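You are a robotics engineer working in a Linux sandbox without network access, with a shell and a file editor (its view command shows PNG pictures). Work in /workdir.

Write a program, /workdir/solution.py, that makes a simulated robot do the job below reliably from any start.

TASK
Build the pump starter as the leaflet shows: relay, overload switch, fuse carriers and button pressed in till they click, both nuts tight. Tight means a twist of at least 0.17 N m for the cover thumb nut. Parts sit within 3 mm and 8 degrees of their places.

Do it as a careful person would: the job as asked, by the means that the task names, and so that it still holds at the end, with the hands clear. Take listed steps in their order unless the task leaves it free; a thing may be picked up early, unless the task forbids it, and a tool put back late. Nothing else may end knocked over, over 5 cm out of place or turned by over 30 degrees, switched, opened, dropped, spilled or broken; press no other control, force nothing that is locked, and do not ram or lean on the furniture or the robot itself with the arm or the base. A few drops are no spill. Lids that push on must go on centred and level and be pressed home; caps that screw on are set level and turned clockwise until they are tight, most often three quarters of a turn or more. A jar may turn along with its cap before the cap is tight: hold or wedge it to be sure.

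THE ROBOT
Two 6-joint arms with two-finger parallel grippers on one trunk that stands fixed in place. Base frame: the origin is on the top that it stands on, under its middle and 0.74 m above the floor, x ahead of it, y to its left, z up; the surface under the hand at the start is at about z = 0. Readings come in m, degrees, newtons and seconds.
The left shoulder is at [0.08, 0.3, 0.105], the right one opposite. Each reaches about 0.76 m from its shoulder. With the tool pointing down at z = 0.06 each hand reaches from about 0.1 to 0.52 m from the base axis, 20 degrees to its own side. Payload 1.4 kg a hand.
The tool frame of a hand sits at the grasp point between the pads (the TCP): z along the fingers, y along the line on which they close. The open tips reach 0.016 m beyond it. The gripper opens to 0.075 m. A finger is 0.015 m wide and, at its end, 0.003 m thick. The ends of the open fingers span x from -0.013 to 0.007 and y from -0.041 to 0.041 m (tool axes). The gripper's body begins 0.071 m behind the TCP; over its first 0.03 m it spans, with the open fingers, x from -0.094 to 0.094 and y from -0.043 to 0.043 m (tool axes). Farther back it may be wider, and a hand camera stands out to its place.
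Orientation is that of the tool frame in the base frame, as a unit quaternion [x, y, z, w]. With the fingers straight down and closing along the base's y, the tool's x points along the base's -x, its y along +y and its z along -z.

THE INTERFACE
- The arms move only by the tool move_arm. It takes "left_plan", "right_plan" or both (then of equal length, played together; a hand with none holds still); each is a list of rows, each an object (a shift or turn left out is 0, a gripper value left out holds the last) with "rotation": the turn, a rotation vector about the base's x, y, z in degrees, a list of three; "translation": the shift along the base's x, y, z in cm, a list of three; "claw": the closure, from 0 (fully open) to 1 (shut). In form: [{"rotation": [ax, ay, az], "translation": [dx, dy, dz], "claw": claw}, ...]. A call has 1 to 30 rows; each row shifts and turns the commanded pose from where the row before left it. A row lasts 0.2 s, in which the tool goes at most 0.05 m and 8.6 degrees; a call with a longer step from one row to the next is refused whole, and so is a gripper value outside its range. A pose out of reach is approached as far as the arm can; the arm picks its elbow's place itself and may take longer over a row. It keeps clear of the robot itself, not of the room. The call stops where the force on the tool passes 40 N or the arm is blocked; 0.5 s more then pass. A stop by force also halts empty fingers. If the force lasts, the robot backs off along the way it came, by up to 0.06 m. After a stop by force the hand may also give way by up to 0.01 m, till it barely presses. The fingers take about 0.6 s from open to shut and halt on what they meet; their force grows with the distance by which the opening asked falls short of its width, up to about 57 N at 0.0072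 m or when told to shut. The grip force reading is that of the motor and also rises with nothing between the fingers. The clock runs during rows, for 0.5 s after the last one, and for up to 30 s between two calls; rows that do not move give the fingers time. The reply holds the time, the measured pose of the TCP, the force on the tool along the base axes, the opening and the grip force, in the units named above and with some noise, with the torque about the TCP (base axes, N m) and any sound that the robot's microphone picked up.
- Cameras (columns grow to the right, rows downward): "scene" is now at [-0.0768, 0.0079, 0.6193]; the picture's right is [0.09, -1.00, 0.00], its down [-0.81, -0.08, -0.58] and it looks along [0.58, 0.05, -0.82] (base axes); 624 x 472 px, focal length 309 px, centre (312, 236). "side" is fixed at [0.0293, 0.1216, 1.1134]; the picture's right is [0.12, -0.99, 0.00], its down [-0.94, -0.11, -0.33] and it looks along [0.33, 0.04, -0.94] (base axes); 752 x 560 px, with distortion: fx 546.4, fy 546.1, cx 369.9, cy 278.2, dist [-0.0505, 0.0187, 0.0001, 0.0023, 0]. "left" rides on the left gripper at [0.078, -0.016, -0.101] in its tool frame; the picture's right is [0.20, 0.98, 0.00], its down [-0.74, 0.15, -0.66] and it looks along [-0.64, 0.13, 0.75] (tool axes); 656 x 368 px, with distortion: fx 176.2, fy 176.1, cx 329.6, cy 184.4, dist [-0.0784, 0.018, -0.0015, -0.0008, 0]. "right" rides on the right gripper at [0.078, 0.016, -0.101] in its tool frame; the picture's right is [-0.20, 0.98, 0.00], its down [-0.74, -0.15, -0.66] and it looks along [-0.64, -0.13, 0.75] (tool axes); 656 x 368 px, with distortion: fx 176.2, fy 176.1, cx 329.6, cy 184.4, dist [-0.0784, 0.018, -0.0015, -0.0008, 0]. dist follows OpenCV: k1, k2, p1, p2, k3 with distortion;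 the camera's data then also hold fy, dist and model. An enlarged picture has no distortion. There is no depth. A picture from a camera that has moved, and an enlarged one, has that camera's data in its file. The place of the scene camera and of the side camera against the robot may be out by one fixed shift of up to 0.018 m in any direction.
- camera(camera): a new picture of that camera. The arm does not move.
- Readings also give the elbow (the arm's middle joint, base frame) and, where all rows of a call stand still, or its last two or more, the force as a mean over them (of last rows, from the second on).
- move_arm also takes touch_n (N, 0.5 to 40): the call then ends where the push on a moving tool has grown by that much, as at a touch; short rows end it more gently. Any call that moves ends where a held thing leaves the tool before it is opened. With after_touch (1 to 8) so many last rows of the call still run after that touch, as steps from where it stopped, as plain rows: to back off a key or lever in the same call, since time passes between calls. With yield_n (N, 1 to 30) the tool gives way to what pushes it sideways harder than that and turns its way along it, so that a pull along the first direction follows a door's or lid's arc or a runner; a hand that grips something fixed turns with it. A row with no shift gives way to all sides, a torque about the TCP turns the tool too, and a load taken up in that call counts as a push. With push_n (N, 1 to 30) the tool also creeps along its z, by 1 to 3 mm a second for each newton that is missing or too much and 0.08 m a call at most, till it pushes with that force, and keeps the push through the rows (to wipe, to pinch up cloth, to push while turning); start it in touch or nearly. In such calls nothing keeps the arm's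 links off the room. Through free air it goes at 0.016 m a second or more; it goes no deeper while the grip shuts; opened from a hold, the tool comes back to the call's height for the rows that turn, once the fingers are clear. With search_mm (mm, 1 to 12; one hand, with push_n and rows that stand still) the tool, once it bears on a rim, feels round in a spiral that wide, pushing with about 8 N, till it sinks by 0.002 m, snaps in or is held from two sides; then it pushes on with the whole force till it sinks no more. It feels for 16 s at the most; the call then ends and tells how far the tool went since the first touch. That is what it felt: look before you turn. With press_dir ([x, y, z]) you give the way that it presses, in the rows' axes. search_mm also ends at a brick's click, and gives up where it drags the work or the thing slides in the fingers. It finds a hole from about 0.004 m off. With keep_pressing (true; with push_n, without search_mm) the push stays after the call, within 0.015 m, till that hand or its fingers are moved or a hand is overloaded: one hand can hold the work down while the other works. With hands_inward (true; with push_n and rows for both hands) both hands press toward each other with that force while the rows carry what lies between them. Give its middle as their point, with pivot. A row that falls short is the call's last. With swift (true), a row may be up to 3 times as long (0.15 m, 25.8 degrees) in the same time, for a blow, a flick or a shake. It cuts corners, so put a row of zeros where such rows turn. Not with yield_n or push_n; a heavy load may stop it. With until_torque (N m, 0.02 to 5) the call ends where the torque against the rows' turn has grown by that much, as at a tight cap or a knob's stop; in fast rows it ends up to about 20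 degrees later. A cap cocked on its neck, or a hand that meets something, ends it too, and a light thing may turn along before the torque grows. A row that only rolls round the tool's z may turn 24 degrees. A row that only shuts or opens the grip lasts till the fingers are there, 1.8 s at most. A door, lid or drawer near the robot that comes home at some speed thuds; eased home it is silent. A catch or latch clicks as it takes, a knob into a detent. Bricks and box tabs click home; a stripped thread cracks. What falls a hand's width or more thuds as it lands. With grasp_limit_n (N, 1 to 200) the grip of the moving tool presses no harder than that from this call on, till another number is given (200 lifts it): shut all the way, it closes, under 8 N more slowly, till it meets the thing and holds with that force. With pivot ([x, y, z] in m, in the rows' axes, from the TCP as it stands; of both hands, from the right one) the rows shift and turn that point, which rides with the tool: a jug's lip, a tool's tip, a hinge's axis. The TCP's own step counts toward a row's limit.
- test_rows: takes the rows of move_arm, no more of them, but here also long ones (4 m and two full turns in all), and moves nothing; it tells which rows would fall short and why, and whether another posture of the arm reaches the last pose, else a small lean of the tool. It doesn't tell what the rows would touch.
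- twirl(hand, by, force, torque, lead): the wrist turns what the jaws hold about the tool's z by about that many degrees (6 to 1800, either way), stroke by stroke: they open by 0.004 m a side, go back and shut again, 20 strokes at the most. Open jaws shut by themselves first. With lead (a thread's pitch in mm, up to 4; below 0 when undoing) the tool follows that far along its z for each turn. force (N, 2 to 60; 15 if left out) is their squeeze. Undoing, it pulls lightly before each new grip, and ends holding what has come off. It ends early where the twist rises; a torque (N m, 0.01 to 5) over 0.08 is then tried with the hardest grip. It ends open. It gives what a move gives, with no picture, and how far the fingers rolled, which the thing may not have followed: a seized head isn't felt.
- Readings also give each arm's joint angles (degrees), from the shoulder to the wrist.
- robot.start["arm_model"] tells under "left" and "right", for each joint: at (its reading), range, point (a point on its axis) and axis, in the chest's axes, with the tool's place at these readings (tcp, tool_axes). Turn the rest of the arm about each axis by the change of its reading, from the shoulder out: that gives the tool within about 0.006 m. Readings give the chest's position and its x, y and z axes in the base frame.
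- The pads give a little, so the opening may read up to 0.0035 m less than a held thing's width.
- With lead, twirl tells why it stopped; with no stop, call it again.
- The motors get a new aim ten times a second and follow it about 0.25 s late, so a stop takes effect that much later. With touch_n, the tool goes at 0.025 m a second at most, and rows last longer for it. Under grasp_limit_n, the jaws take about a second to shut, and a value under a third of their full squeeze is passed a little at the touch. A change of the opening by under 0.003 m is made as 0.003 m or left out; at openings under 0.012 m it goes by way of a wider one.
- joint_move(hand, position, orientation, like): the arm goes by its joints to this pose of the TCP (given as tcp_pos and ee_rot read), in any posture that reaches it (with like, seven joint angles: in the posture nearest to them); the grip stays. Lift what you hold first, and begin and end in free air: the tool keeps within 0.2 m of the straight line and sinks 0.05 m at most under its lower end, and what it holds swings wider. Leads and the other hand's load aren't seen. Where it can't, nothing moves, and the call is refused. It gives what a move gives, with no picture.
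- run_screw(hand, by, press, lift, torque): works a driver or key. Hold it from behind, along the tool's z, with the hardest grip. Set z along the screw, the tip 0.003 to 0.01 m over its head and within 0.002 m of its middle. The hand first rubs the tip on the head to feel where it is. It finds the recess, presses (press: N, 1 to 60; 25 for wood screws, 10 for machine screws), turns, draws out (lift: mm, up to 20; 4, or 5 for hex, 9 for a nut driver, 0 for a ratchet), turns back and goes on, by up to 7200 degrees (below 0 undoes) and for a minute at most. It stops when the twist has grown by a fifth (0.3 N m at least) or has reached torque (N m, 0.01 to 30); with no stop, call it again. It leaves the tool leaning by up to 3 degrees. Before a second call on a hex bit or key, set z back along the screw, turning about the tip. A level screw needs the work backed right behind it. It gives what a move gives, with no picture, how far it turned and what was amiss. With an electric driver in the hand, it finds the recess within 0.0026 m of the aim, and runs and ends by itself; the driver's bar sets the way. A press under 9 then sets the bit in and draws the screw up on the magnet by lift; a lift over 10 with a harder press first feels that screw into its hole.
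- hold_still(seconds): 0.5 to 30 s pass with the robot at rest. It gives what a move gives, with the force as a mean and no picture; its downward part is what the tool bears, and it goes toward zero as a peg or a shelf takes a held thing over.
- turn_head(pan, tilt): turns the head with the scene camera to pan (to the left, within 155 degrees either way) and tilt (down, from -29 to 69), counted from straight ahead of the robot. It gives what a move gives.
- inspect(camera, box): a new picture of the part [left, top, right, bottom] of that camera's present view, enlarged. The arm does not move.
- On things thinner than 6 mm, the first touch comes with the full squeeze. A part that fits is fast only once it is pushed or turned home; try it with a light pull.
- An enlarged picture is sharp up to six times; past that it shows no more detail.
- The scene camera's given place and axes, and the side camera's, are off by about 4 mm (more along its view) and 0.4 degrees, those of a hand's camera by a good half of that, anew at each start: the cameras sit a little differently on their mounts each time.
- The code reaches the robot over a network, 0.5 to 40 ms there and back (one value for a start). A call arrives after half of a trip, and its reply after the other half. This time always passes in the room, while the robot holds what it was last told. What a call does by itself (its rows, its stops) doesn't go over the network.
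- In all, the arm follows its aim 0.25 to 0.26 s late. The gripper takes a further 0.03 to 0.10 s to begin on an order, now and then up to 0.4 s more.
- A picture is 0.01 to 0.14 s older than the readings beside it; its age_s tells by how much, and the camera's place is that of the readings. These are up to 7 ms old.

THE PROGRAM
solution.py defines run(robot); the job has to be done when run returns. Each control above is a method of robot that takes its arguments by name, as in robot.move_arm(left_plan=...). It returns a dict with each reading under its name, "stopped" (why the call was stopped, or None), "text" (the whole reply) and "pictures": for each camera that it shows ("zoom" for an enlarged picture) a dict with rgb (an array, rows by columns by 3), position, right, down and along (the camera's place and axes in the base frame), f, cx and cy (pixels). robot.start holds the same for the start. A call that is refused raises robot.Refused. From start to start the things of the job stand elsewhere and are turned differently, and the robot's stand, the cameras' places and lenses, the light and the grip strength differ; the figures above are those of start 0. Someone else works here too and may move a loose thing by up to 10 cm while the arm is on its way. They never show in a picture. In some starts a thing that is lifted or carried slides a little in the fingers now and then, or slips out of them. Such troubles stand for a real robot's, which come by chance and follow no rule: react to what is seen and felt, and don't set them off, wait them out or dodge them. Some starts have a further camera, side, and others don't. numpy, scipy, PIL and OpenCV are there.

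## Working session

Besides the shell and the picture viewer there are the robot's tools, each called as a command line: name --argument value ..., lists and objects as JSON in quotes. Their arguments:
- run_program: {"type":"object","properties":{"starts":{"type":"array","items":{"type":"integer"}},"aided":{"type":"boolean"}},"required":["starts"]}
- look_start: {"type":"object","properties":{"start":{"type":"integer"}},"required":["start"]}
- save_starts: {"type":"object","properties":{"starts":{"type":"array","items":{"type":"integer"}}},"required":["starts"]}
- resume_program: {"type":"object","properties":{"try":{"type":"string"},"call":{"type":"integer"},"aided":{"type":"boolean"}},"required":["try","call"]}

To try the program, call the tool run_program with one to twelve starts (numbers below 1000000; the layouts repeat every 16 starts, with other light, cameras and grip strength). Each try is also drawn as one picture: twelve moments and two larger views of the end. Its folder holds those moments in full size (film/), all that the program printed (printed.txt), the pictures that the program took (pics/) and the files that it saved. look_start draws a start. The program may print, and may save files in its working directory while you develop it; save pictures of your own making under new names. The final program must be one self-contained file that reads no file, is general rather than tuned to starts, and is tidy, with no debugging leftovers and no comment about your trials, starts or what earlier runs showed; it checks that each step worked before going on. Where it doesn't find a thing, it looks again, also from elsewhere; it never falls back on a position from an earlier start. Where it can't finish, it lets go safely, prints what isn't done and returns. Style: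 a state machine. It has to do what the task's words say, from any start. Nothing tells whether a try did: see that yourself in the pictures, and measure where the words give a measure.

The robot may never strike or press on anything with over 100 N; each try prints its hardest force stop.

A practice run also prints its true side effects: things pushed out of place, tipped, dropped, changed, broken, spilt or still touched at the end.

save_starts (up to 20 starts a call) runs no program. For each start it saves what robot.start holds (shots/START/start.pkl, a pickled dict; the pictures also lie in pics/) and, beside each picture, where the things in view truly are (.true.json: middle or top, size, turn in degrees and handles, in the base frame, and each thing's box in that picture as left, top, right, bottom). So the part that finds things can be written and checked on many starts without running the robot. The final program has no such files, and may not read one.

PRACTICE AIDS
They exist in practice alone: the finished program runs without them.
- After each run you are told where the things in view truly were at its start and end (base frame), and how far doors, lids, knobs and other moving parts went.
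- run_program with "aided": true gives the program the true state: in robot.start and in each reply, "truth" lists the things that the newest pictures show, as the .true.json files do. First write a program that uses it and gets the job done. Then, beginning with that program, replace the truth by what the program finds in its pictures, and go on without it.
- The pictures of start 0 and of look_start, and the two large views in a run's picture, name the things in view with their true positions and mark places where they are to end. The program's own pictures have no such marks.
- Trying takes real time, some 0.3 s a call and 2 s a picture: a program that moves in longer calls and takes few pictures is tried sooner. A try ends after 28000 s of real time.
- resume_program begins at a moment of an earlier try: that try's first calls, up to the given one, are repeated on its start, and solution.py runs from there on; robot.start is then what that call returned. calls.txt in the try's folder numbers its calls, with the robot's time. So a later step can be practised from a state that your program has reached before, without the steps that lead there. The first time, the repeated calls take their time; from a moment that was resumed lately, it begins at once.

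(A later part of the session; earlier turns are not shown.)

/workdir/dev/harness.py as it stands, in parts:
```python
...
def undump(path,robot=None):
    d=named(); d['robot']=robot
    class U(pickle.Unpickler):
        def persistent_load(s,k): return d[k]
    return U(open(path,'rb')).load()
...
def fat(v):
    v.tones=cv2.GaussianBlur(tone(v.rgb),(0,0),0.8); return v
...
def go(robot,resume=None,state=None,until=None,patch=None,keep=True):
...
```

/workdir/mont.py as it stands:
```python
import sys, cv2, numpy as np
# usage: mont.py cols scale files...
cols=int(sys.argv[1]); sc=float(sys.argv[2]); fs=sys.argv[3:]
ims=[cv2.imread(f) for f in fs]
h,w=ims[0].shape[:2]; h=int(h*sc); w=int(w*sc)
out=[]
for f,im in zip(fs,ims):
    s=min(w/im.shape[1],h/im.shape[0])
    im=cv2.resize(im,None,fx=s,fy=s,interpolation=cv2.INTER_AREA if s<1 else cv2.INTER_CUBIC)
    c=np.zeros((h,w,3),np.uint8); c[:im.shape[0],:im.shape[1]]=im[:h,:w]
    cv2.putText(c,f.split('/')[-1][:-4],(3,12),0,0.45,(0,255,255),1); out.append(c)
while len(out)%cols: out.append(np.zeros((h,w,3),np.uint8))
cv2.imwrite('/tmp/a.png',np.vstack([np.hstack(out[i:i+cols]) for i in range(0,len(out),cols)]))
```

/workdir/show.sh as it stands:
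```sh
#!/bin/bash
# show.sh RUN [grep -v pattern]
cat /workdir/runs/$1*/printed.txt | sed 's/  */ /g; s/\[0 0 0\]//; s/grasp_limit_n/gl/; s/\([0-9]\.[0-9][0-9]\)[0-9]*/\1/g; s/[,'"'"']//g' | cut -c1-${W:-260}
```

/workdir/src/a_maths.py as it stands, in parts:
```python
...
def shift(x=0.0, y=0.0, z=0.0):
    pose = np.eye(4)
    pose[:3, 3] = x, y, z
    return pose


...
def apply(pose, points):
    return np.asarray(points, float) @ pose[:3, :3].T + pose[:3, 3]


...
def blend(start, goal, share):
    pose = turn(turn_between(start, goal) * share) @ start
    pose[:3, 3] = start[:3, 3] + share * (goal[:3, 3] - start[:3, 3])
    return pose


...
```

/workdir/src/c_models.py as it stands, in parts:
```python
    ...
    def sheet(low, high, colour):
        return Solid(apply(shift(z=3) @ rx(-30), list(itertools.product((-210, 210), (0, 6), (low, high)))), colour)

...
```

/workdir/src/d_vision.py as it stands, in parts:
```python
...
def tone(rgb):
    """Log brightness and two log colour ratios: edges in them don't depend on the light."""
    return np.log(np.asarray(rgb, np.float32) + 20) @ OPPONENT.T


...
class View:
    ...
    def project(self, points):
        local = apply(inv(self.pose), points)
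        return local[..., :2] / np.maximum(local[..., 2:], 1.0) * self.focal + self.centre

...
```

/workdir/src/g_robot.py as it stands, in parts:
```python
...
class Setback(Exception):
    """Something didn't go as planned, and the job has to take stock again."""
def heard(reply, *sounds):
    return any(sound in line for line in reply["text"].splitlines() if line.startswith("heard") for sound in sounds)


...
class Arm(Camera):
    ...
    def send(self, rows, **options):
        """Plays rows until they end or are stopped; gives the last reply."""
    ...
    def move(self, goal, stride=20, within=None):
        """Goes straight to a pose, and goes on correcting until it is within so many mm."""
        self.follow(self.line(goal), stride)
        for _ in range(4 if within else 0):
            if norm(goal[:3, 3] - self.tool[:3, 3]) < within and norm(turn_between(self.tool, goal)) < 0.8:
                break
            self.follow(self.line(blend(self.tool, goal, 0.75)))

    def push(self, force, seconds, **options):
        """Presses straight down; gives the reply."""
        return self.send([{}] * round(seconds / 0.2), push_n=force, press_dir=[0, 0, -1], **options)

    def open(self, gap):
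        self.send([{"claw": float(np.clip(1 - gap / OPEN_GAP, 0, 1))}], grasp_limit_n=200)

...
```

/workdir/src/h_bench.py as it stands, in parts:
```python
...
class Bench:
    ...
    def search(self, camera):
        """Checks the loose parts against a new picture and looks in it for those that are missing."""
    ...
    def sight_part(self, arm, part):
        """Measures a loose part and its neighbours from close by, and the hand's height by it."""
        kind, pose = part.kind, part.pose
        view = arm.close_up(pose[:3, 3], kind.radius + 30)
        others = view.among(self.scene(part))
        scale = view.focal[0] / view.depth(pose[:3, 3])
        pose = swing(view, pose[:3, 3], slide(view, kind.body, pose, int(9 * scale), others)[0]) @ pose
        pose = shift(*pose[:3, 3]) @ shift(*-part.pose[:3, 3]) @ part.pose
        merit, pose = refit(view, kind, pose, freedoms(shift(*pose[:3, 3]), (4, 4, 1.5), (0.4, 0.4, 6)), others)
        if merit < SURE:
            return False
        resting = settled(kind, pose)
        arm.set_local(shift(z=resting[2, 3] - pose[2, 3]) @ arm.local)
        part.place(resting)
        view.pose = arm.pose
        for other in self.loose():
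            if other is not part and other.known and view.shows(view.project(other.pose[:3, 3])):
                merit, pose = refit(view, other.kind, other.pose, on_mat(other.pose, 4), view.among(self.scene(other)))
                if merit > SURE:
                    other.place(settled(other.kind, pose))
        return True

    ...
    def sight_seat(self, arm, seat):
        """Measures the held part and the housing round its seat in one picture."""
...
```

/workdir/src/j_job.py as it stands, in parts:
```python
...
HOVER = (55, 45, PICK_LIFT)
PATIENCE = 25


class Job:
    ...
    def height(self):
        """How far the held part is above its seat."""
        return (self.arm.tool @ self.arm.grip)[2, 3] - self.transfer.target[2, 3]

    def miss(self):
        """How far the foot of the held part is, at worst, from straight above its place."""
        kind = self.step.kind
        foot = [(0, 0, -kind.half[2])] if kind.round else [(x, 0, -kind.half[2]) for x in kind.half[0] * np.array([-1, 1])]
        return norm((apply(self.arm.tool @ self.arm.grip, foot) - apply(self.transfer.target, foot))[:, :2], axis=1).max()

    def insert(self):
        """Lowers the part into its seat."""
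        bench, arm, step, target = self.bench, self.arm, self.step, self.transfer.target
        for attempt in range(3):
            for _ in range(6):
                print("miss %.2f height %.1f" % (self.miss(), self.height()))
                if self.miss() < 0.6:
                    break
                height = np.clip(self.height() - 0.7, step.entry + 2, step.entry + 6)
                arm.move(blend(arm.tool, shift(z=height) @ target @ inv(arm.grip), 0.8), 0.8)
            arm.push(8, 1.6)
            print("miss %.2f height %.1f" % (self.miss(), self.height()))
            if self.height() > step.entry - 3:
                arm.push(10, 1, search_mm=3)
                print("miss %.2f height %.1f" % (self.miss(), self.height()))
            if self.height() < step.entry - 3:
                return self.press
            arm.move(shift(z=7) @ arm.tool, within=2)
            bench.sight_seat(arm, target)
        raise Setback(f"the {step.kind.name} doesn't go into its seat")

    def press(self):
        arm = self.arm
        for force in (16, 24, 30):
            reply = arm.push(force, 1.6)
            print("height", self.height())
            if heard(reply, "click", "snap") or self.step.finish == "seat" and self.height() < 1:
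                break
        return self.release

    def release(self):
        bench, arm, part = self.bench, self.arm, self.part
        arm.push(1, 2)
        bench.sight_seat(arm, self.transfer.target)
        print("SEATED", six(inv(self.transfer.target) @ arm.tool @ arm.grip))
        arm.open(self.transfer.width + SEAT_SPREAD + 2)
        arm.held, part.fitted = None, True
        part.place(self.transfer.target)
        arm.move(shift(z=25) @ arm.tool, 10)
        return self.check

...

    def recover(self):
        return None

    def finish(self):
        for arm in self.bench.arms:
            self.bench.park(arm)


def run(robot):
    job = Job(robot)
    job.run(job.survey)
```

View /tmp/a.png

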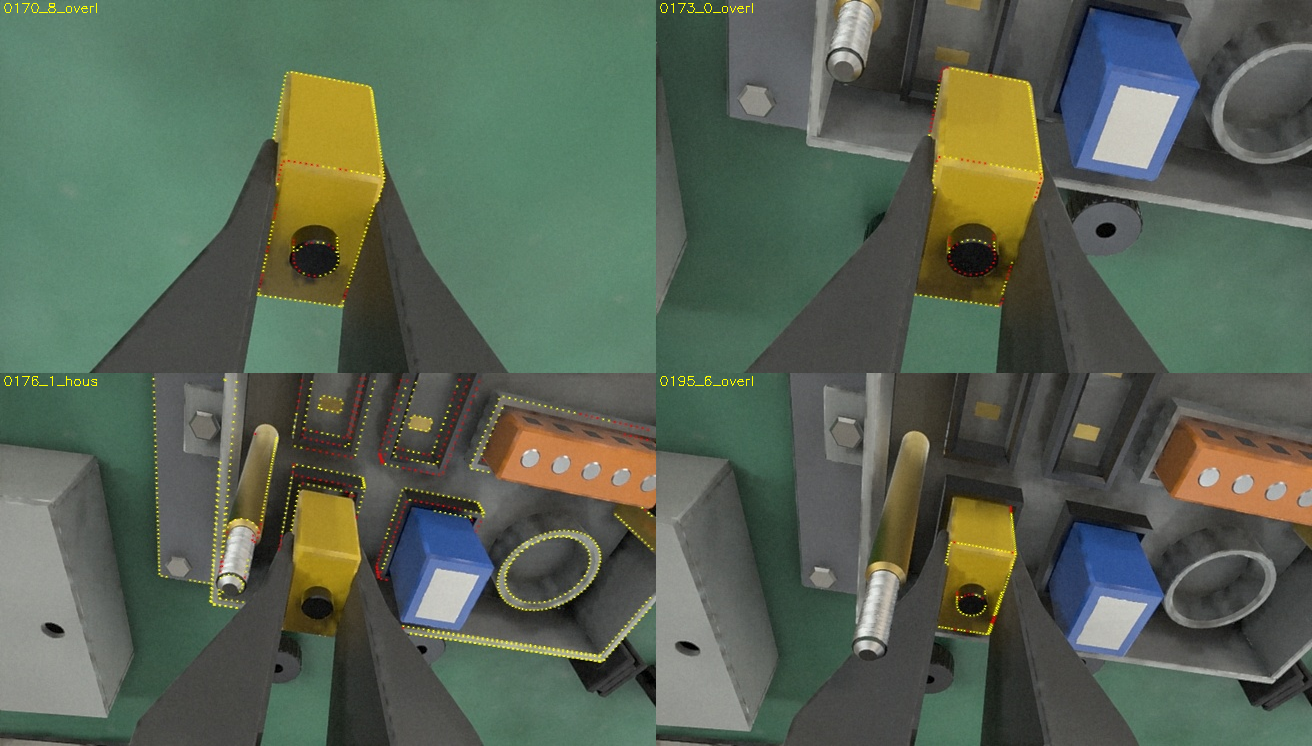

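```bash
cd /workdir && python - <<'E'
p='/workdir/src/j_job.py'; s=open(p).read()
a=s.index('    def insert(self)'); b=s.index('    def release(self)')
s=s[:a]+'''    def insert(self):
        """Lowers the part into its seat, trying a little to either side if it lands on the rim."""
        bench, arm, step = self.bench, self.arm, self.step
        for aside in ASIDE:
            aim = shift(*self.transfer.target[:3, :3] @ np.zeros(3)) @ self.transfer.target
            across = arm.tool[:3, 1] * (1, 1, 0)
            aim = shift(*(aside[0] * np.cross(across, Z) + aside[1] * across)) @ self.transfer.target
            for _ in range(6):
                arm.move(blend(arm.tool, shift(z=step.entry + 2.5) @ aim @ inv(arm.grip), 0.85), 1.2)
                print("miss %.2f height %.1f" % (self.miss(aim), self.height()))
                if self.miss(aim) < 0.7 and self.height() < step.entry + 4:
                    break
            arm.move(shift(z=step.entry - 7) @ aim @ inv(arm.grip), 1.2)
            print("DOWN miss %.2f height %.1f" % (self.miss(aim), self.height()))
            if self.height() < step.entry - 2.5:
                return self.press
            arm.move(shift(z=self.height() + 11 - step.entry) @ arm.tool)
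            bench.sight_seat(arm, self.transfer.target)
        raise Setback(f"the {step.kind.name} doesn't go into its seat")

    def press(self):
        arm = self.arm
        for force in (18, 26):
            reply = arm.press(force if self.step.finish == "click" else force - 8)
            print("height", self.height())
            if heard(reply, "click", "snap") or self.step.finish == "seat" and self.height() < 1:
                break
        return self.release

'''+s[b:]
s=s.replace('def miss(self):','def miss(self, aim):').replace("apply(self.transfer.target, foot))","apply(aim, foot))")
s=s.replace("            aim = shift(*self.transfer.target[:3, :3] @ np.zeros(3)) @ self.transfer.target\n","")
s=s.replace("        arm.push(1, 2)\n","")
s=s.replace("PATIENCE = 25\n","PATIENCE = 25\nASIDE = ((0, 0), (0, 0), (1.5, 0), (-1.5, 0), (0, 1.3), (0, -1.3))\n")
s=s.replace('''    def recover(self):
        return None
''','''    def recover(self):
        """Takes stock after a setback: lifts the hand clear and checks what it holds."""
        bench, arm = self.bench, self.arm
        if self.setbacks > 3 or arm is None:
            return None
        if arm.held and arm.gap < self.transfer.width - 6:
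            print(f"The {arm.held.kind.name} has slipped out of the fingers.")
            arm.held.known, arm.held = False, None
        if not arm.held:
            arm.open(self.transfer.width + SEAT_SPREAD + 2)
        arm.move(shift(z=PICK_LIFT) @ arm.tool, 10)
        bench.search(arm)
        return self.choose
''')
open(p,'w').write(s)
p='/workdir/src/g_robot.py'; s=open(p).read()
s=s.replace('''    def open(self, gap):''','''    def press(self, force):
        """Goes straight down until the push has grown by this force; gives the reply."""
        return self.send([{"translation": [0, 0, -0.3]}] * 30, touch_n=force)

    def open(self, gap):''')
open(p,'w').write(s)
E
cat > solution.py <<'E'
import sys; sys.path.insert(0,'/workdir/dev')
from harness import *
def run(robot):
    go(robot,resume=('016',206),until=lambda job,name: name=='insert' and job.step.kind is NUT)
E
```

```text
(no output)
```

resume_program --try "016_start0" --call 206

```text
start 0: the program ran to its end; ended at 636 s after 191 calls; force stops 0; side effects: sb fuse is still touched; picture: runs/017_start0/film.png
truly, at the start (base frame, m): run capacitor middle [0.505, 0.277, 0.031], turned 12.0 degrees; terminal block middle [0.397, 0.207, 0.011], turned 154.0 degrees; cable grommet middle [0.504, 0.134, 0.011], turned -146.0 degrees; cable grommet middle [0.459, 0.109, 0.011], turned 121.0 degrees; starter cover middle [0.24, -0.116, 0.032], turned -131.0 degrees; start relay middle [0.385, 0.335, 0.011], turned 153.0 degrees; overload switch middle [0.341, 0.422, 0.009], turned -15.0 degrees; fuse carrier middle [0.473, 0.224, 0.007], turned -145.0 degrees; fuse carrier middle [0.286, 0.261, 0.007], turned 115.0 degrees; cover thumb nut middle [0.394, 0.038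, 0.009], turned -100.0 degrees; cover thumb nut middle [0.367, -0.025, 0.009], turned 103.0 degrees; stop button middle [0.194, 0.087, 0.008], turned 29.0 degrees; leaflet middle [0.522, -0.148, 0.133], turned -133.0 degrees
truly, at the end (base frame, m): run capacitor middle [0.505, 0.277, 0.031], turned 12.0 degrees; terminal block middle [0.335, 0.119, 0.023], turned 45.0 degrees; cable grommet middle [0.504, 0.134, 0.011], turned -146.0 degrees; cable grommet middle [0.459, 0.109, 0.011], turned 121.0 degrees; starter cover middle [0.24, -0.116, 0.032], turned -131.0 degrees; start relay middle [0.342, 0.065, 0.031], turned -135.0 degrees; overload switch middle [0.313, 0.035, 0.032], turned -135.0 degrees; fuse carrier middle [0.294, 0.09, 0.031], turned 45.0 degrees; fuse carrier middle [0.275, 0.067, 0.12], turned -135.0 degrees; cover thumb nut middle [0.394, 0.038, 0.009], turned -100.0 degrees; cover thumb nut middle [0.367, -0.025, 0.009], turned 103.0 degrees; stop button middle [0.194, 0.087, 0.008], turned 29.0 degrees; leaflet middle [0.522, -0.148, 0.133], turned -133.0 degrees
```

```bash
cd /workdir; ./show.sh 017 | grep -v '^ #.*n[0-9]* \[.*\] -> \|CHOOSE\|gl: ' | cut -c1-200 | head -120
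```

```text
[206] 0s RECOVER fuse carrier 
[210] 9s APPROACH fuse carrier left cost 37 final False tilt 102
 fit 0214_1_fuse 0.90 [ 3.27 -0.03 1.92 0.81 -1.11 0.34] 
 fit 0214_2_capac 0.94 [-1.37 3.74 2.44 0. 0. -5.55] 
[214] 20s GRIP fuse carrier 
 fit 0220_3_fuse 0.74 [-1.12 0.05 0.26 -0.14 -1.24 0.39] 
[220] 31s SET_DOWN fuse carrier left cost 35 final False tilt 101
 fit 0223_4_fuse 0.72 [-0.35 0.16 -0.3 -0.3 0.04 0.55] 
 #225 l n5  {push_n: 2} -> t374 [439.6 343.6 15.3] F [0.64 -0.3 2.98] T [-0.01 0.07 0.02] g35.1/41 
set down at [ 0.37 0.84 -0.31]
 fit 0228_5_fuse 0.86 [ 0.78 -0.13 0.29 0.66 -0.84 0.24] 
[228] 56s APPROACH fuse carrier left cost 20 final False tilt 53
 fit 0232_6_fuse 0.83 [-0.36 -0.12 0.26 0.11 -0.04 0.12] 
 fit 0232_7_fuse 0.75 [ -0.32 -5.73 0.79 -178.94 0. 0. ] 
[232] 63s GRIP fuse carrier 
 fit 0237_8_fuse 0.90 [ 0.1 -0.12 0.53 -0.08 1.78 -0. ] 
[237] 72s SET_DOWN fuse carrier left cost 16 final False tilt 55
 fit 0240_9_fuse 0.76 [-0.5 -0.19 -0.26 -0.21 4.52 -0.2 ] 
 #242 l n5  {push_n: 2} -> t398 [423.3 347.8 15.2] F [-0.37 0.58 3.68] T [-0.04 0.11 -0.01] g35.1/42 
set down at [ 3.3 0.15 -0.19]
 fit 0245_0_fuse 0.83 [-0.74 -0.3 0.53 -0.06 1.15 -1.31] 
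 fit 0245_1_capac 0.74 [ 2.41 -1.95 -0.02 0. 0. -6.69] 
[245] 91s APPROACH fuse carrier left cost 8 final True tilt 0
 fit 0249_2_fuse 0.74 [ 0.14 1.17 -2.11 0.25 -0.16 2.47] 
[249] 98s GRIP fuse carrier 
 fit 0254_3_fuse 0.72 [-0.29 2.17 1.4 -1.25 -0.3 -0.32] 
[254] 103s PRESENT fuse carrier left cost 9 final True tilt 1
 fit 0256_4_hous 0.71 [ 0.91 -0.24 0.15 -0.02 0.12 -0.07] 2001
 fit 0257_5_fuse 0.76 [-0.31 0.64 -4.16 3.28 -0.81 0.01] 
 fit 0260_6_hous 0.71 [-0.35 0.12 0.3 -0.01 -0.05 0.09] 1419
 fit 0260_7_fuse 0.69 [-0.32 0.14 -0.16 0.15 -0.82 0.14] 
[260] 120s INSERT fuse carrier 
miss 0.27 height 12.1
DOWN miss 0.07 height 4.5
[262] 126s PRESS fuse carrier 
 #263 l n30 [ 0. 0. -90.] {touch_n: 18} -> t429 [292.3 102.5 51.3] F [-1.4 1.9 -0.2] T [0.06 0.05 0.05] g13.2/41 stopped in row 11 (left hand): the force on the tool changed by as much as was asked; t
height 4.59
 #264 l n30 [ 0. 0. -90.] {touch_n: 26} -> t432 [292.2 102.8 51.7] F [0.7 -1.2 1.0] T [-0.01 0.06 -0.05] g13.2/41 stopped in row 16 (left hand): the force on the tool changed by as much as was asked; 
height 5.25
[264] 134s RELEASE fuse carrier 
 fit 0265_8_hous 0.68 [ 0.05 -0.01 -0.13 0.05 0.03 0.01] 1233
 fit 0265_9_fuse 0.71 [-0.69 0.84 -0.76 0.02 -0.31 0.06] 
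SEATED [-0.48 -5.09 4.74 0.6 0.51 -0.23]
[267] 138s CHECK fuse carrier 
 fit 0268_0_hous 0.69 [-0.26 -1.24 -0.05 -0.2 -0.07 0.06] 1648
 fit 0269_1_fuse 0.44 [ 0.07 0.41 -0.19 -2.63 -0.64 -0.52] 
seated 0.44 [ 0.07 0.41 -0.19 -2.63 -0.64 -0.52]
[269] 142s APPROACH fuse carrier left cost 21 final False tilt 53
 fit 0273_2_fuse 0.79 [ 0.22 0.19 0.58 -0.9 -0. 0.1 ] 
[273] 151s GRIP fuse carrier 
 fit 0278_3_fuse 0.91 [-0.42 -0.04 0.41 0.25 1.54 -0.06] 
[278] 158s SET_DOWN fuse carrier left cost 17 final False tilt 54
 fit 0282_4_fuse 0.76 [-0.46 -0.23 -0.3 -0.05 5.84 -0.04] 
 #284 l n5  {push_n: 2} -> t464 [111.8 122.7 22.2] F [1.12 0.81 4.33] T [0.11 -0.12 0.04] g35.1/44 
set down at [ 0.21 -0.36 -0.4 ]
 fit 0287_5_fuse 0.87 [ 0.58 -0.25 -0.05 -179.48 -1.4 -2.49] 
 fit 0287_6_cover 0.87 [-3.14 -3.08 0.07 0. 0. 0.25] 
[287] 190s APPROACH fuse carrier left cost 33 final False tilt 132
 fit 0292_7_fuse 0.71 [-0.08 -0.81 0.26 -0.92 0.04 0.35] 
 fit 0292_8_cover 0.86 [ 3.53 0.06 -0.06 0. 0. 0.09] 
 fit 0292_9_thumb 0.00 [0. 0. 0. 0. 0. 0.] 
 fit 0292_0_thumb 0.00 [0. 0. 0. 0. 0. 0.] 
 fit 0292_1_butto 0.72 [ 0.2 0.09 -1.2 0. 0. -0.92] 
[292] 212s GRIP fuse carrier 
 fit 0297_2_fuse 0.62 [ -0.25 -2.43 -0.23 -179.78 0.48 -0.08] 
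[297] 225s SET_DOWN fuse carrier left cost 16 final False tilt 48
 fit 0300_3_fuse 0.81 [ 0.06 -1.83 0.62 0.18 0.09 0.27] 
 #302 l n5  {push_n: 2} -> t501 [103. 119.8 26. ] F [-0.98 0.92 4.36] T [0.14 0.04 -0.02] g13.2/38 
set down at [ 0.4 -1.03 1.6 ]
 fit 0305_4_fuse 0.80 [ -0.01 3.13 -1.25 -178.94 1.23 -2.71] 
 fit 0305_5_capac 0.57 [4.99 6.37 1.84 0. 0. 1.01] 
 fit 0305_6_gromm 0.00 [-0. 0. 0. 0. 0. 0.] 
 fit 0305_7_gromm 0.00 [-0. 0. 0. 0. 0. 0.] 
 fit 0305_8_cover 0.86 [-0.78 -1.16 1.8 0. 0. -0.16] 
 fit 0305_9_thumb 0.00 [0. 0. 0. 0. 0. 0.] 
 fit 0305_0_thumb 0.00 [0. 0. 0. 0. 0. 0.] 
 fit 0305_1_butto 0.63 [ 3.68 -1.67 0.1 0. 0. 0.05] 
[305] 247s APPROACH fuse carrier left cost 33 final False tilt 132
 fit 0309_2_fuse 0.70 [-0.12 -2.38 1.41 0.54 1.49 -0.42] 
 fit 0309_3_cover 0.87 [ 2.47 -0.28 3.16 0. 0. 0.47] 
 fit 0309_4_thumb 0.00 [0. 0. 0. 0. 0. 0.] 
 fit 0309_5_thumb 0.00 [0. 0. 0. 0. 0. 0.] 
 fit 0309_6_butto 0.72 [ 2.76 0.75 0.5 0. 0. -1.06] 
[309] 256s GRIP fuse carrier 
 fit 0314_7_fuse 0.70 [ -0.2 3.29 -3.56 179.97 -0.03 -0.82] 
[314] 267s SET_DOWN fuse carrier left cost 18 final False tilt 48
 fit 0317_8_fuse 0.68 [ 0.22 -2.18 0.51 -0.33 -0.19 0.15] 
 #319 l n5  {push_n: 2} -> t527 [109.7 117.6 21.8] F [-1.95 0.51 4.08] T [0.13 0.02 -0.06] g13.2/38 
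set down at [ 1.13 -0.34 1.21]
 fit 0322_9_fuse 0.79 [ -0.32 2.48 -1.42 -178.96 1.61 -2.34] 
 fit 0322_0_capac 0.65 [6.21 1.44 1.21 0. 0. 0.98] 
 fit 0322_1_gromm 0.00 [-0. 0. 0. 0. 0. 0.] 
 fit 0322_2_gromm 0.00 [-0. 0. 0. 0. 0. 0.] 
 fit 0322_3_cover 0.86 [-2.72 0.21 1.64 0. 0. -0.48] 
 fit 0322_4_thumb 0.00 [0. 0. 0. 0. 0. 0.] 
 fit 0322_5_thumb 0.00 [0. 0. 0. 0. 0. 0.] 
 fit 0322_6_butto 0.64 [-1.37 -1.19 -0.44 0. 0. 0.01] 
[322] 293s APPROACH fuse carrier left cost 33 final False tilt 132
 fit 0326_7_fuse 0.70 [-0.17 -1.27 1.28 0.91 1.25 -0.12] 
 fit 0326_8_cover 0.87 [0.97 0.95 2.54 0. 0. 0.23] 
 fit 0326_9_thumb 0.00 [0. 0. 0. 0. 0. 0.] 
 fit 0326_0_thumb 0.00 [0. 0. 0. 0. 0. 0.] 
 fit 0326_1_butto 0.70 [-1.26 0.91 0.56 0. 0. 0.98] 
[326] 300s GRIP fuse carrier 
 fit 0331_2_fuse 0.61 [ 0.2 3.82 -3.86 0.2 -0.07 -0.28] 
[331] 311s SET_DOWN fuse carrier left cost 29 final False tilt 132
 fit 0334_3_fuse 0.76 [-0.61 -4.83 1.41 0.39 1.17 0.45] 
 #336 l n5  {push_n: 2} -> t558 [212. 172.8 30.7] F [0.73 0.58 3.91] T [0.06 -0.02 -0.05] g13.2/43 
set down at [-1.01 -0.06 -2.4 ]
 fit 0339_4_fuse 0.45 [ 1.62 -0.08 -0.02 -0.32 1.17 0. ] 
[341] 339s LOOK_ROUND fuse carrier 
[344] 352s APPROACH fuse carrier left cost 21 final False tilt 53
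 fit 0349_5_fuse 0.57 [-0.12 -1.34 0.26 0.07 0.15 -0.96] 
[349] 363s GRIP fuse carrier 
 fit 0354_6_fuse 0.69 [-0.19 -0.52 0.92 0.92 0.18 0.01] 
[354] 370s PRESENT fuse carrier left cost 14 final True tilt 52
 fit 0356_7_hous 0.77 [-0.52 0.54 -0.77 0.43 -0.04 0.07] 1326
 fit 0357_8_fuse 0.76 [ 0.1 -1.47 0.41 -0.06 0.34 0.14] 
 fit 0360_9_hous 0.68 [ 1.32 -0.31 0.22 -0.28 -0.02 -0.1 ] 590
 fit 0360_0_fuse 0.32 [-0.18 0.55 -0.41 -0.69 0.03 -0.04] 
```

```bash
cd /workdir; f=runs/017_start0/fits; python mont.py 3 0.66 $f/0232_6*.jpg $f/0245_0*.jpg $f/0254_3*.jpg $f/0260_7*.jpg $f/0265_9*.jpg $f/0269_1*.jpg $f/0273_2*.jpg $f/0287_5*.jpg $f/0292_7*.jpg $f/0297_2*.jpg $f/0305_4*.jpg $f/0360_0*.jpg
```

```text
(no output)
```

View /tmp/a.png

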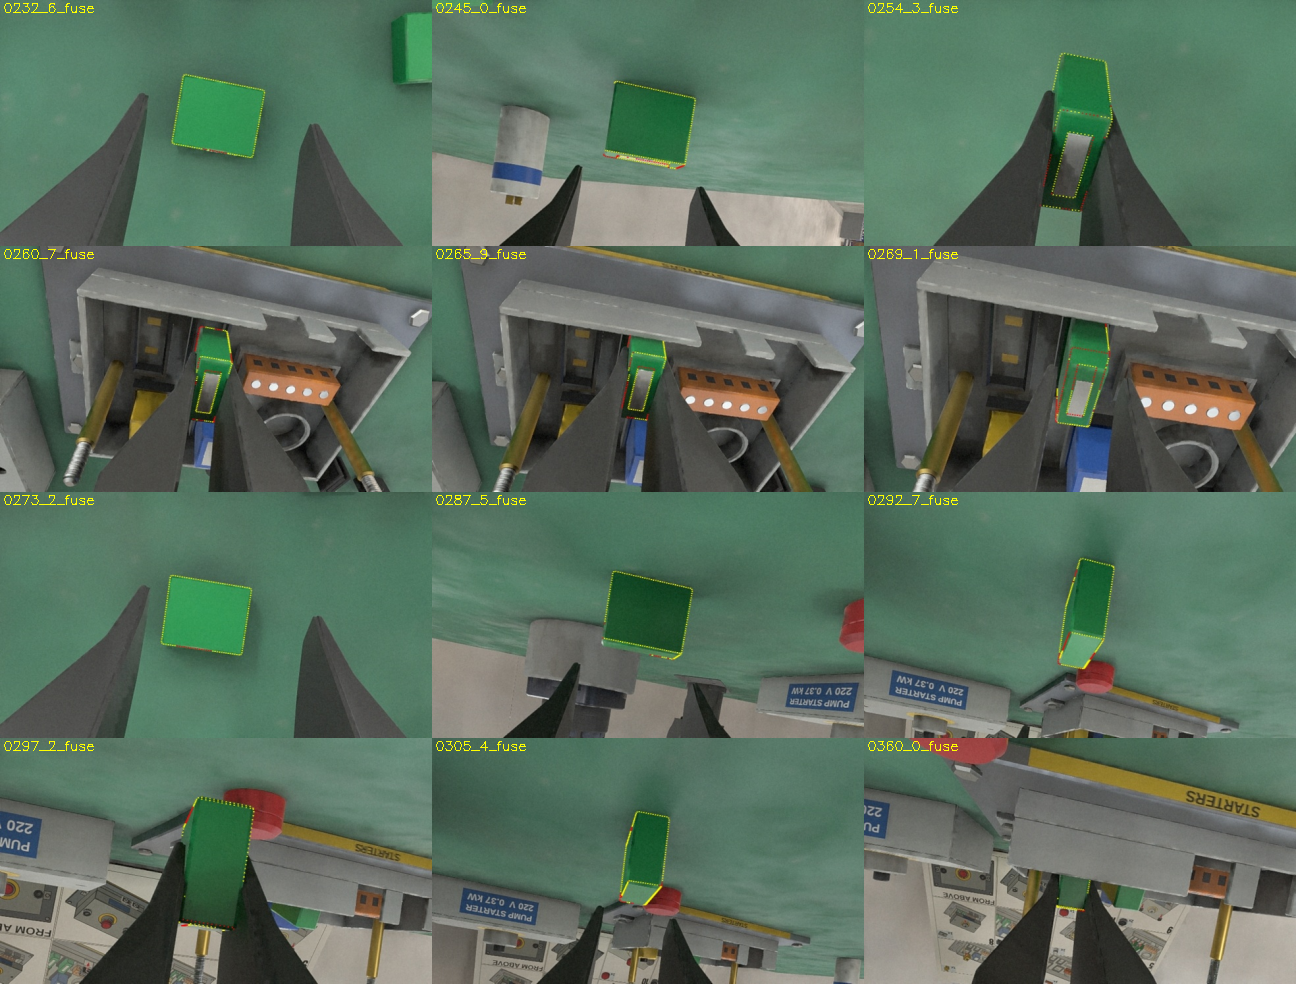

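```bash
cd /workdir/dev; cat > t.py <<'E'
from harness import *
ims=[]
for f in ['017*/fits/0254_3','017*/fits/0257_5','016*/fits/0173_0','015*/fits/0071_2']:
    d=undump(glob.glob('/workdir/runs/'+f+'*.pkl')[0]); v=fat(d['view']); k=d['kind']
    c=v.project(d['pose'][:3,3]).astype(int); sl=np.s_[40:340,c[0]-100:c[0]+100]
    own=tone(k.body.solids[0].colour)[1:]; own/=norm(own)
    s=(v.tones[...,1:]@own); 
    ims+=[cv2.resize(np.ascontiguousarray(v.rgb[sl][...,::-1]),None,fx=1.6,fy=1.6,interpolation=cv2.INTER_CUBIC)]
    ims+=[cv2.resize(cv2.cvtColor(np.clip((s[sl]+.2)*190,0,255).astype(np.uint8),cv2.COLOR_GRAY2BGR),None,fx=1.6,fy=1.6,interpolation=cv2.INTER_CUBIC)]
sheet(ims[0::2]+ims[1::2],4)
E
python t.py
```

```text
(no output)
```

View /tmp/a.png

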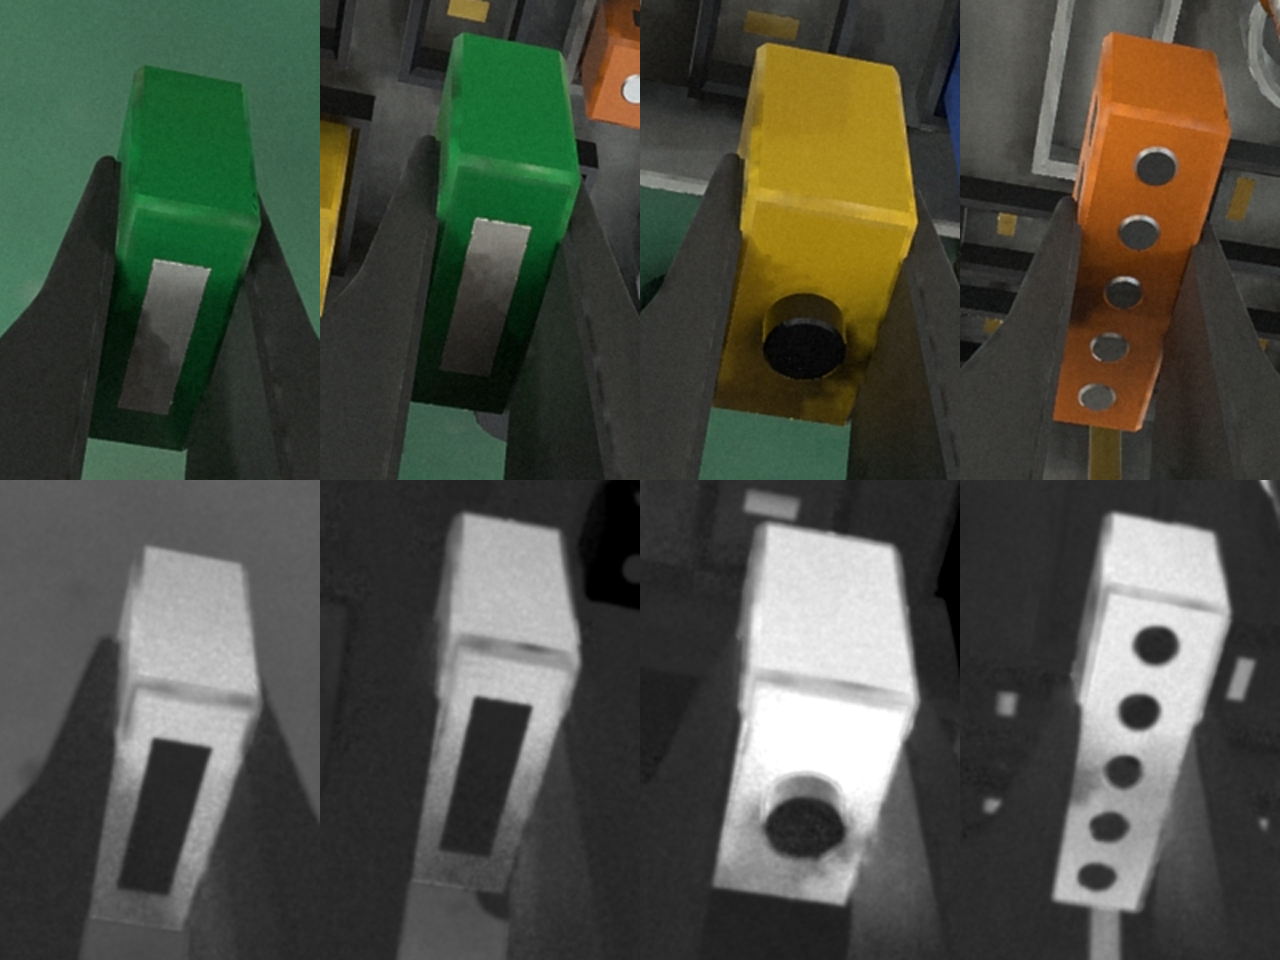

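```bash
cd /workdir; sed -i 's/if other is not part and other.known and view.shows(view.project(other.pose\[:3, 3\])):/if other is not part and other.known and norm(other.pose[:2, 3] - resting[:2, 3]) < other.kind.radius + 70:/' src/h_bench.py; cat > solution.py <<'E'
import sys; sys.path.insert(0,'/workdir/dev')
from harness import *
def patch(job):
    job.todo=list(STEPS[5:])
    def recover(self):
        self.setbacks=0; r=rec(self)
        self.n=getattr(self,'n',0)+1
        return r if self.n<5 else None
    rec=Job.recover; Job.recover=recover
def run(robot):
    go(robot,resume=('016',199),patch=patch,until=lambda job,name: name=='insert' and job.step.kind is NUT)
E
```

```text
(no output)
```

resume_program --try "016_start0" --call 199

```text
start 0: the program ran to its end; ended at 695 s after 291 calls; force stops 0; side effects: sb lid is still touched; picture: runs/018_start0/film.png
truly, at the start (base frame, m): run capacitor middle [0.505, 0.277, 0.031], turned 12.0 degrees; terminal block middle [0.397, 0.207, 0.011], turned 154.0 degrees; cable grommet middle [0.504, 0.134, 0.011], turned -146.0 degrees; cable grommet middle [0.459, 0.109, 0.011], turned 121.0 degrees; starter cover middle [0.24, -0.116, 0.032], turned -131.0 degrees; start relay middle [0.385, 0.335, 0.011], turned 153.0 degrees; overload switch middle [0.341, 0.422, 0.009], turned -15.0 degrees; fuse carrier middle [0.473, 0.224, 0.007], turned -145.0 degrees; fuse carrier middle [0.286, 0.261, 0.007], turned 115.0 degrees; cover thumb nut middle [0.394, 0.038, 0.009], turned -100.0 degrees; cover thumb nut middle [0.367, -0.025, 0.009], turned 103.0 degrees; stop button middle [0.194, 0.087, 0.008], turned 29.0 degrees; leaflet middle [0.522, -0.148, 0.133], turned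 -133.0 degrees
truly, at the end (base frame, m): run capacitor middle [0.374, 0.099, 0.043], turned -80.0 degrees; terminal block middle [0.335, 0.119, 0.023], turned 45.0 degrees; cable grommet middle [0.323, 0.154, 0.043], turned -125.0 degrees; cable grommet middle [0.299, 0.13, 0.043], turned -126.0 degrees; starter cover middle [0.323, 0.084, 0.128], turned -134.0 degrees; start relay middle [0.342, 0.065, 0.031], turned -135.0 degrees; overload switch middle [0.313, 0.035, 0.032], turned -135.0 degrees; fuse carrier middle [0.473, 0.224, 0.007], turned -145.0 degrees; fuse carrier middle [0.356, 0.282, 0.007], turned 114.0 degrees; cover thumb nut middle [0.367, -0.025, 0.009], turned 103.0 degrees; stop button middle [0.194, 0.087, 0.008], turned 29.0 degrees; leaflet middle [0.522, -0.148, 0.133], turned -133.0 degrees
```

```bash
cd /workdir; ./show.sh 018 | grep -v '^ #.*n[0-9]* \[.*\] -> \|CHOOSE\|gl: 200\|^miss' | cut -c1-150 | head -90;  f=runs/018_start0/fits; ls $f | grep jpg | grep -v 'hous\|fuse' | tr '\n' ' ' | sed 's/.jpg//g'
```

```text
[199] 0s APPROACH capacitor left cost 34 final False tilt 127
 fit 0203_1_fuse 0.80 [ 0.19 0.3 -0.08 -1.04 -0.02 -0.05] 
[203] 9s GRIP capacitor 
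 #206 l n1  [1.0] {gl: 45.0} -> t342 [280.9 263.2 15.1] F [-0.18 0.48 0.02] T [-0.01 -0.03 -0.02] g0.0/32 
Setback: the fingers missed the fuse carrier
[206] 12s RECOVER capacitor 
[210] 18s APPROACH capacitor left cost 9 final True tilt 12
 fit 0214_2_capac 0.90 [-1.94 -0.39 3.01 0.28 -0.39 0.57] 
 fit 0214_3_fuse 0.77 [0.61 0.85 0.08 1.36 0. 0. ] 
[214] 26s GRIP capacitor 
 #217 l n1  [1.0] {gl: 45.0} -> t354 [501.6 276.2 51.6] F [-1.92 0.25 -0.22] T [-0.03 0.01 -0.02] g28.6/42 
 fit 0219_4_capac 0.78 [ 0.79 0.07 -1.84 0.14 -0.04 0.06] 
[219] 31s PRESENT capacitor left cost 8 final True tilt 12
 fit 0221_5_hous 0.73 [ 0.82 -0.07 -0.19 0.14 0.17 -0.04] 2007
 fit 0222_6_capac 0.72 [-0.31 -0.04 0.27 0.15 0.23 0.03] 
 fit 0225_7_hous 0.69 [-0.78 0.77 -0.38 0.02 -0.31 0.16] 1585
 fit 0225_8_capac 0.70 [-0.07 -0.1 0.18 0.3 -0.06 0. ] 
[225] 43s INSERT capacitor 
DOWN miss 0.56 height 5.2
[228] 49s PRESS capacitor 
 #229 l n30 [ 0. 0. -90.] {touch_n: 10} -> t368 [378.1 107.9 64.4] F [-0.6 0.1 0.5] T [0.11 0.05 0.01] g28.6/42 stopped in row 6 (left hand): the forc
height 1.53
 #230 l n30 [ 0. 0. -90.] {touch_n: 18} -> t371 [377.6 108.5 65.1] F [-7.1 3.0 -2.0] T [0.05 0.06 0.05] g28.6/42 stopped in row 11 (left hand): the fo
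height 2.21
[230] 55s RELEASE capacitor 
 fit 0231_9_hous 0.69 [-0.36 -0. -0.8 -0.1 -0.04 0.05] 1299
 fit 0231_0_capac 0.57 [-0.63 -0.43 0.73 -0.2 -0.14 0.01] 
SEATED [-1.74 -1.01 2.79 -0.08 -0.72 0.28]
[233] 59s CHECK capacitor 
 fit 0234_1_hous 0.72 [ 1.24 -0.71 1.22 0.03 0.2 -0.1 ] 1847
 fit 0235_2_capac 0.75 [-1.11 -0.02 0.84 0.31 -1.45 -0.12] 
seated 0.75 [-1.11 -0.02 0.84 0.31 -1.45 -0.12]
[235] 61s APPROACH grommet left cost 11 final True tilt 12
 fit 0239_3_gromm 0.64 [ 0.03 0. -0.32 -0.8 -0.2 -1.58] 
 fit 0239_4_gromm 0.75 [-0.07 0.52 1.21 0. 0. 0.57] 
[239] 69s GRIP grommet 
 #242 l n1  [1.0] {gl: 25} -> t385 [501. 134.4 24.8] F [5.26 -1.75 0.65] T [-0.01 0.01 0.0] g11.9/21 
 fit 0244_5_gromm 0.59 [-0.62 0. 1.26 -0.4 -3.23 -0.49] 
[244] 74s PRESENT grommet left cost 8 final True tilt 9
 fit 0246_6_hous 0.71 [ 2.45 -0.63 -0.1 -0.44 0.89 0.16] 1287
 fit 0247_7_gromm 0.62 [-0.11 -0.01 0.42 -0.38 2.8 -0.55] 
 fit 0251_8_hous 0.79 [-1.18 0.31 -0.78 -0.12 -0.62 -0.35] 473
 fit 0251_9_gromm 0.62 [ 1.21 0.27 -1.37 -0.23 -0.31 -0.1 ] 
[251] 84s INSERT grommet 
DOWN miss 0.82 height 17.9
[255] 90s PRESS grommet 
 #256 l n30 [ 0. 0. -90.] {touch_n: 10} -> t400 [319.5 155.7 60.7] F [-0.2 0.8 0.6] T [0.1 0.07 -0.02] g11.6/23 stopped in row 4 (left hand): the forc
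height 18.07
 #257 l n30 [ 0. 0. -90.] {touch_n: 18} -> t403 [319.1 155.5 60.3] F [-1.8 1.2 -1.0] T [-0.01 0.0 -0.03] g11.6/24 stopped in row 10 (left hand): the f
height 17.68
[257] 93s RELEASE grommet 
 fit 0258_0_hous 0.72 [ 0.29 0.03 0.21 0.17 0.07 -0.08] 398
 fit 0258_1_gromm 0.63 [ 0.01 0.2 0.02 -0.31 0.58 -0.11] 
SEATED [-1.72 0.59 17.48 -0.42 0.66 -0.25]
[260] 96s CHECK grommet 
 fit 0261_2_hous 0.64 [ 1.18 -0.18 0.23 -0.08 0.39 0.41] 1212
 fit 0262_3_gromm 0.23 [-0.12 0.81 2.18 -2.79 -1.38 2. ] 
seated 0.22 [-0.12 0.81 2.18 -2.79 -1.38 2. ]
[262] 99s APPROACH grommet left cost 17 final True tilt 24
 fit 0266_4_gromm 0.55 [-2.16 0.11 -1.89 0.6 0.4 -1.75] 
[266] 107s GRIP grommet 
 #269 l n1  [1.0] {gl: 25} -> t418 [460. 114.7 19.9] F [0.9 -0.78 0.56] T [0.05 0.02 0.05] g11.9/21 
 fit 0271_5_gromm 0.58 [ 0.18 -0.13 1.38 0.48 3.72 -0.55] 
[271] 113s PRESENT grommet left cost 8 final True tilt 20
 fit 0273_6_hous 0.67 [ 0.09 -0.74 -0.34 -0.5 -0.04 -0.03] 1555
 fit 0274_7_gromm 0.61 [ 0.45 -0.26 0.45 0.55 -3.32 -0.04] 
 fit 0277_8_hous 0.74 [-0.34 0.86 -0.36 0.54 0.04 -0.3 ] 809
 fit 0277_9_gromm 0.61 [-0.39 0. -0.25 -0.06 -0.24 -0.25] 
[277] 126s INSERT grommet 
DOWN miss 0.48 height 19.0
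[283] 133s PRESS grommet 
 #284 l n30 [ 0. 0. -90.] {touch_n: 10} -> t438 [297.3 133.7 60.1] F [0.1 0.3 1.0] T [0.06 0.1 0.03] g11.9/21 stopped in row 5 (left hand): the force 
height 19.63
 #285 l n30 [ 0. 0. -90.] {touch_n: 18} -> t440 [297.2 133.8 59.6] F [-4.1 4.6 -2.5] T [-0.03 -0.05 -0.05] g11.9/21 stopped in row 9 (left hand): the 
height 19.13
[285] 136s RELEASE grommet 
 fit 0286_0_hous 0.72 [-0.8 -0.32 0.31 -0.33 -0.11 0.46] 736
 fit 0286_1_gromm 0.60 [ 0.41 -0.14 0.23 0.18 -0.04 -0.14] 
SEATED [ 1.59 -0.58 18.31 0.63 0.49 -0.36]
[288] 139s CHECK grommet 
 fit 0289_2_hous 0.62 [-0.49 -0.5 0.26 -0.12 0.26 0.07] 1542
 fit 0290_3_gromm 0.31 [ 0.16 -0.62 3.06 -0.57 0.54 2.1 ] 
seated 0.31 [ 0.16 -0.62 3.06 -0.57 0.54 2.1 ]
[290] 142s APPROACH cover left cost 10 final True tilt 12
 fit 0294_4_cover 0.86 [-0.32 0.26 -0.47 -0.24 0.07 0.45] 
[294] 148s GRIP cover 
 #297 l n1  [1.0] {gl: 45.0} -> t452 [ 244.9 -103.5 63.1] F [1.94 -3.44 0.76] T [0.01 0.0 -0.03] g35.1/40 
 fit 0299_5_cover 0.86 [ 0.01 0.62 0.14 -0.2 -0.11 -0.19] 
[299] 154s PRESENT cover left cost 9 final True tilt 12
 fit 0301_6_hous 0.56 [ 0.11 -1.39 -0.68 -1.61 -0.31 -0.12] 906
0214_2_capac 0219_4_capac 0222_6_capac 0225_8_capac 0231_0_capac 0235_2_capac 0239_3_gromm 0239_4_gromm 0244_5_gromm 0247_7_gromm 0251_9_gromm 0258_1_gromm 0262_3_gromm 0266_4_gromm 0271_5_gromm 0274_7_gromm 0277_9_gromm 0286_1_gromm 0290_3_gromm 0294_4_cover 0299_5_cover 0302_8_cover 0306_0_cover 0311_2_cover 0320_4_cover 0329_6_cover 0338_8_cover 0347_0_cover 0356_2_cover 0363_5_cover 0363_6_cover 0368_8_cover 0373_0_cover 0378_2_cover 0384_4_cover 0389_6_cover 0394_8_cover 0399_0_cover 0404_2_cover 0408_4_cover 0414_6_cover 0420_8_cover 0426_0_cover 0434_2_cover 0440_4_cover 0445_6_cover 0450_8_cover 0453_0_cover 0458_2_cover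 0466_4_cover 0471_6_cover 0476_8_cover 0482_0_cover 0488_2_cover 
```

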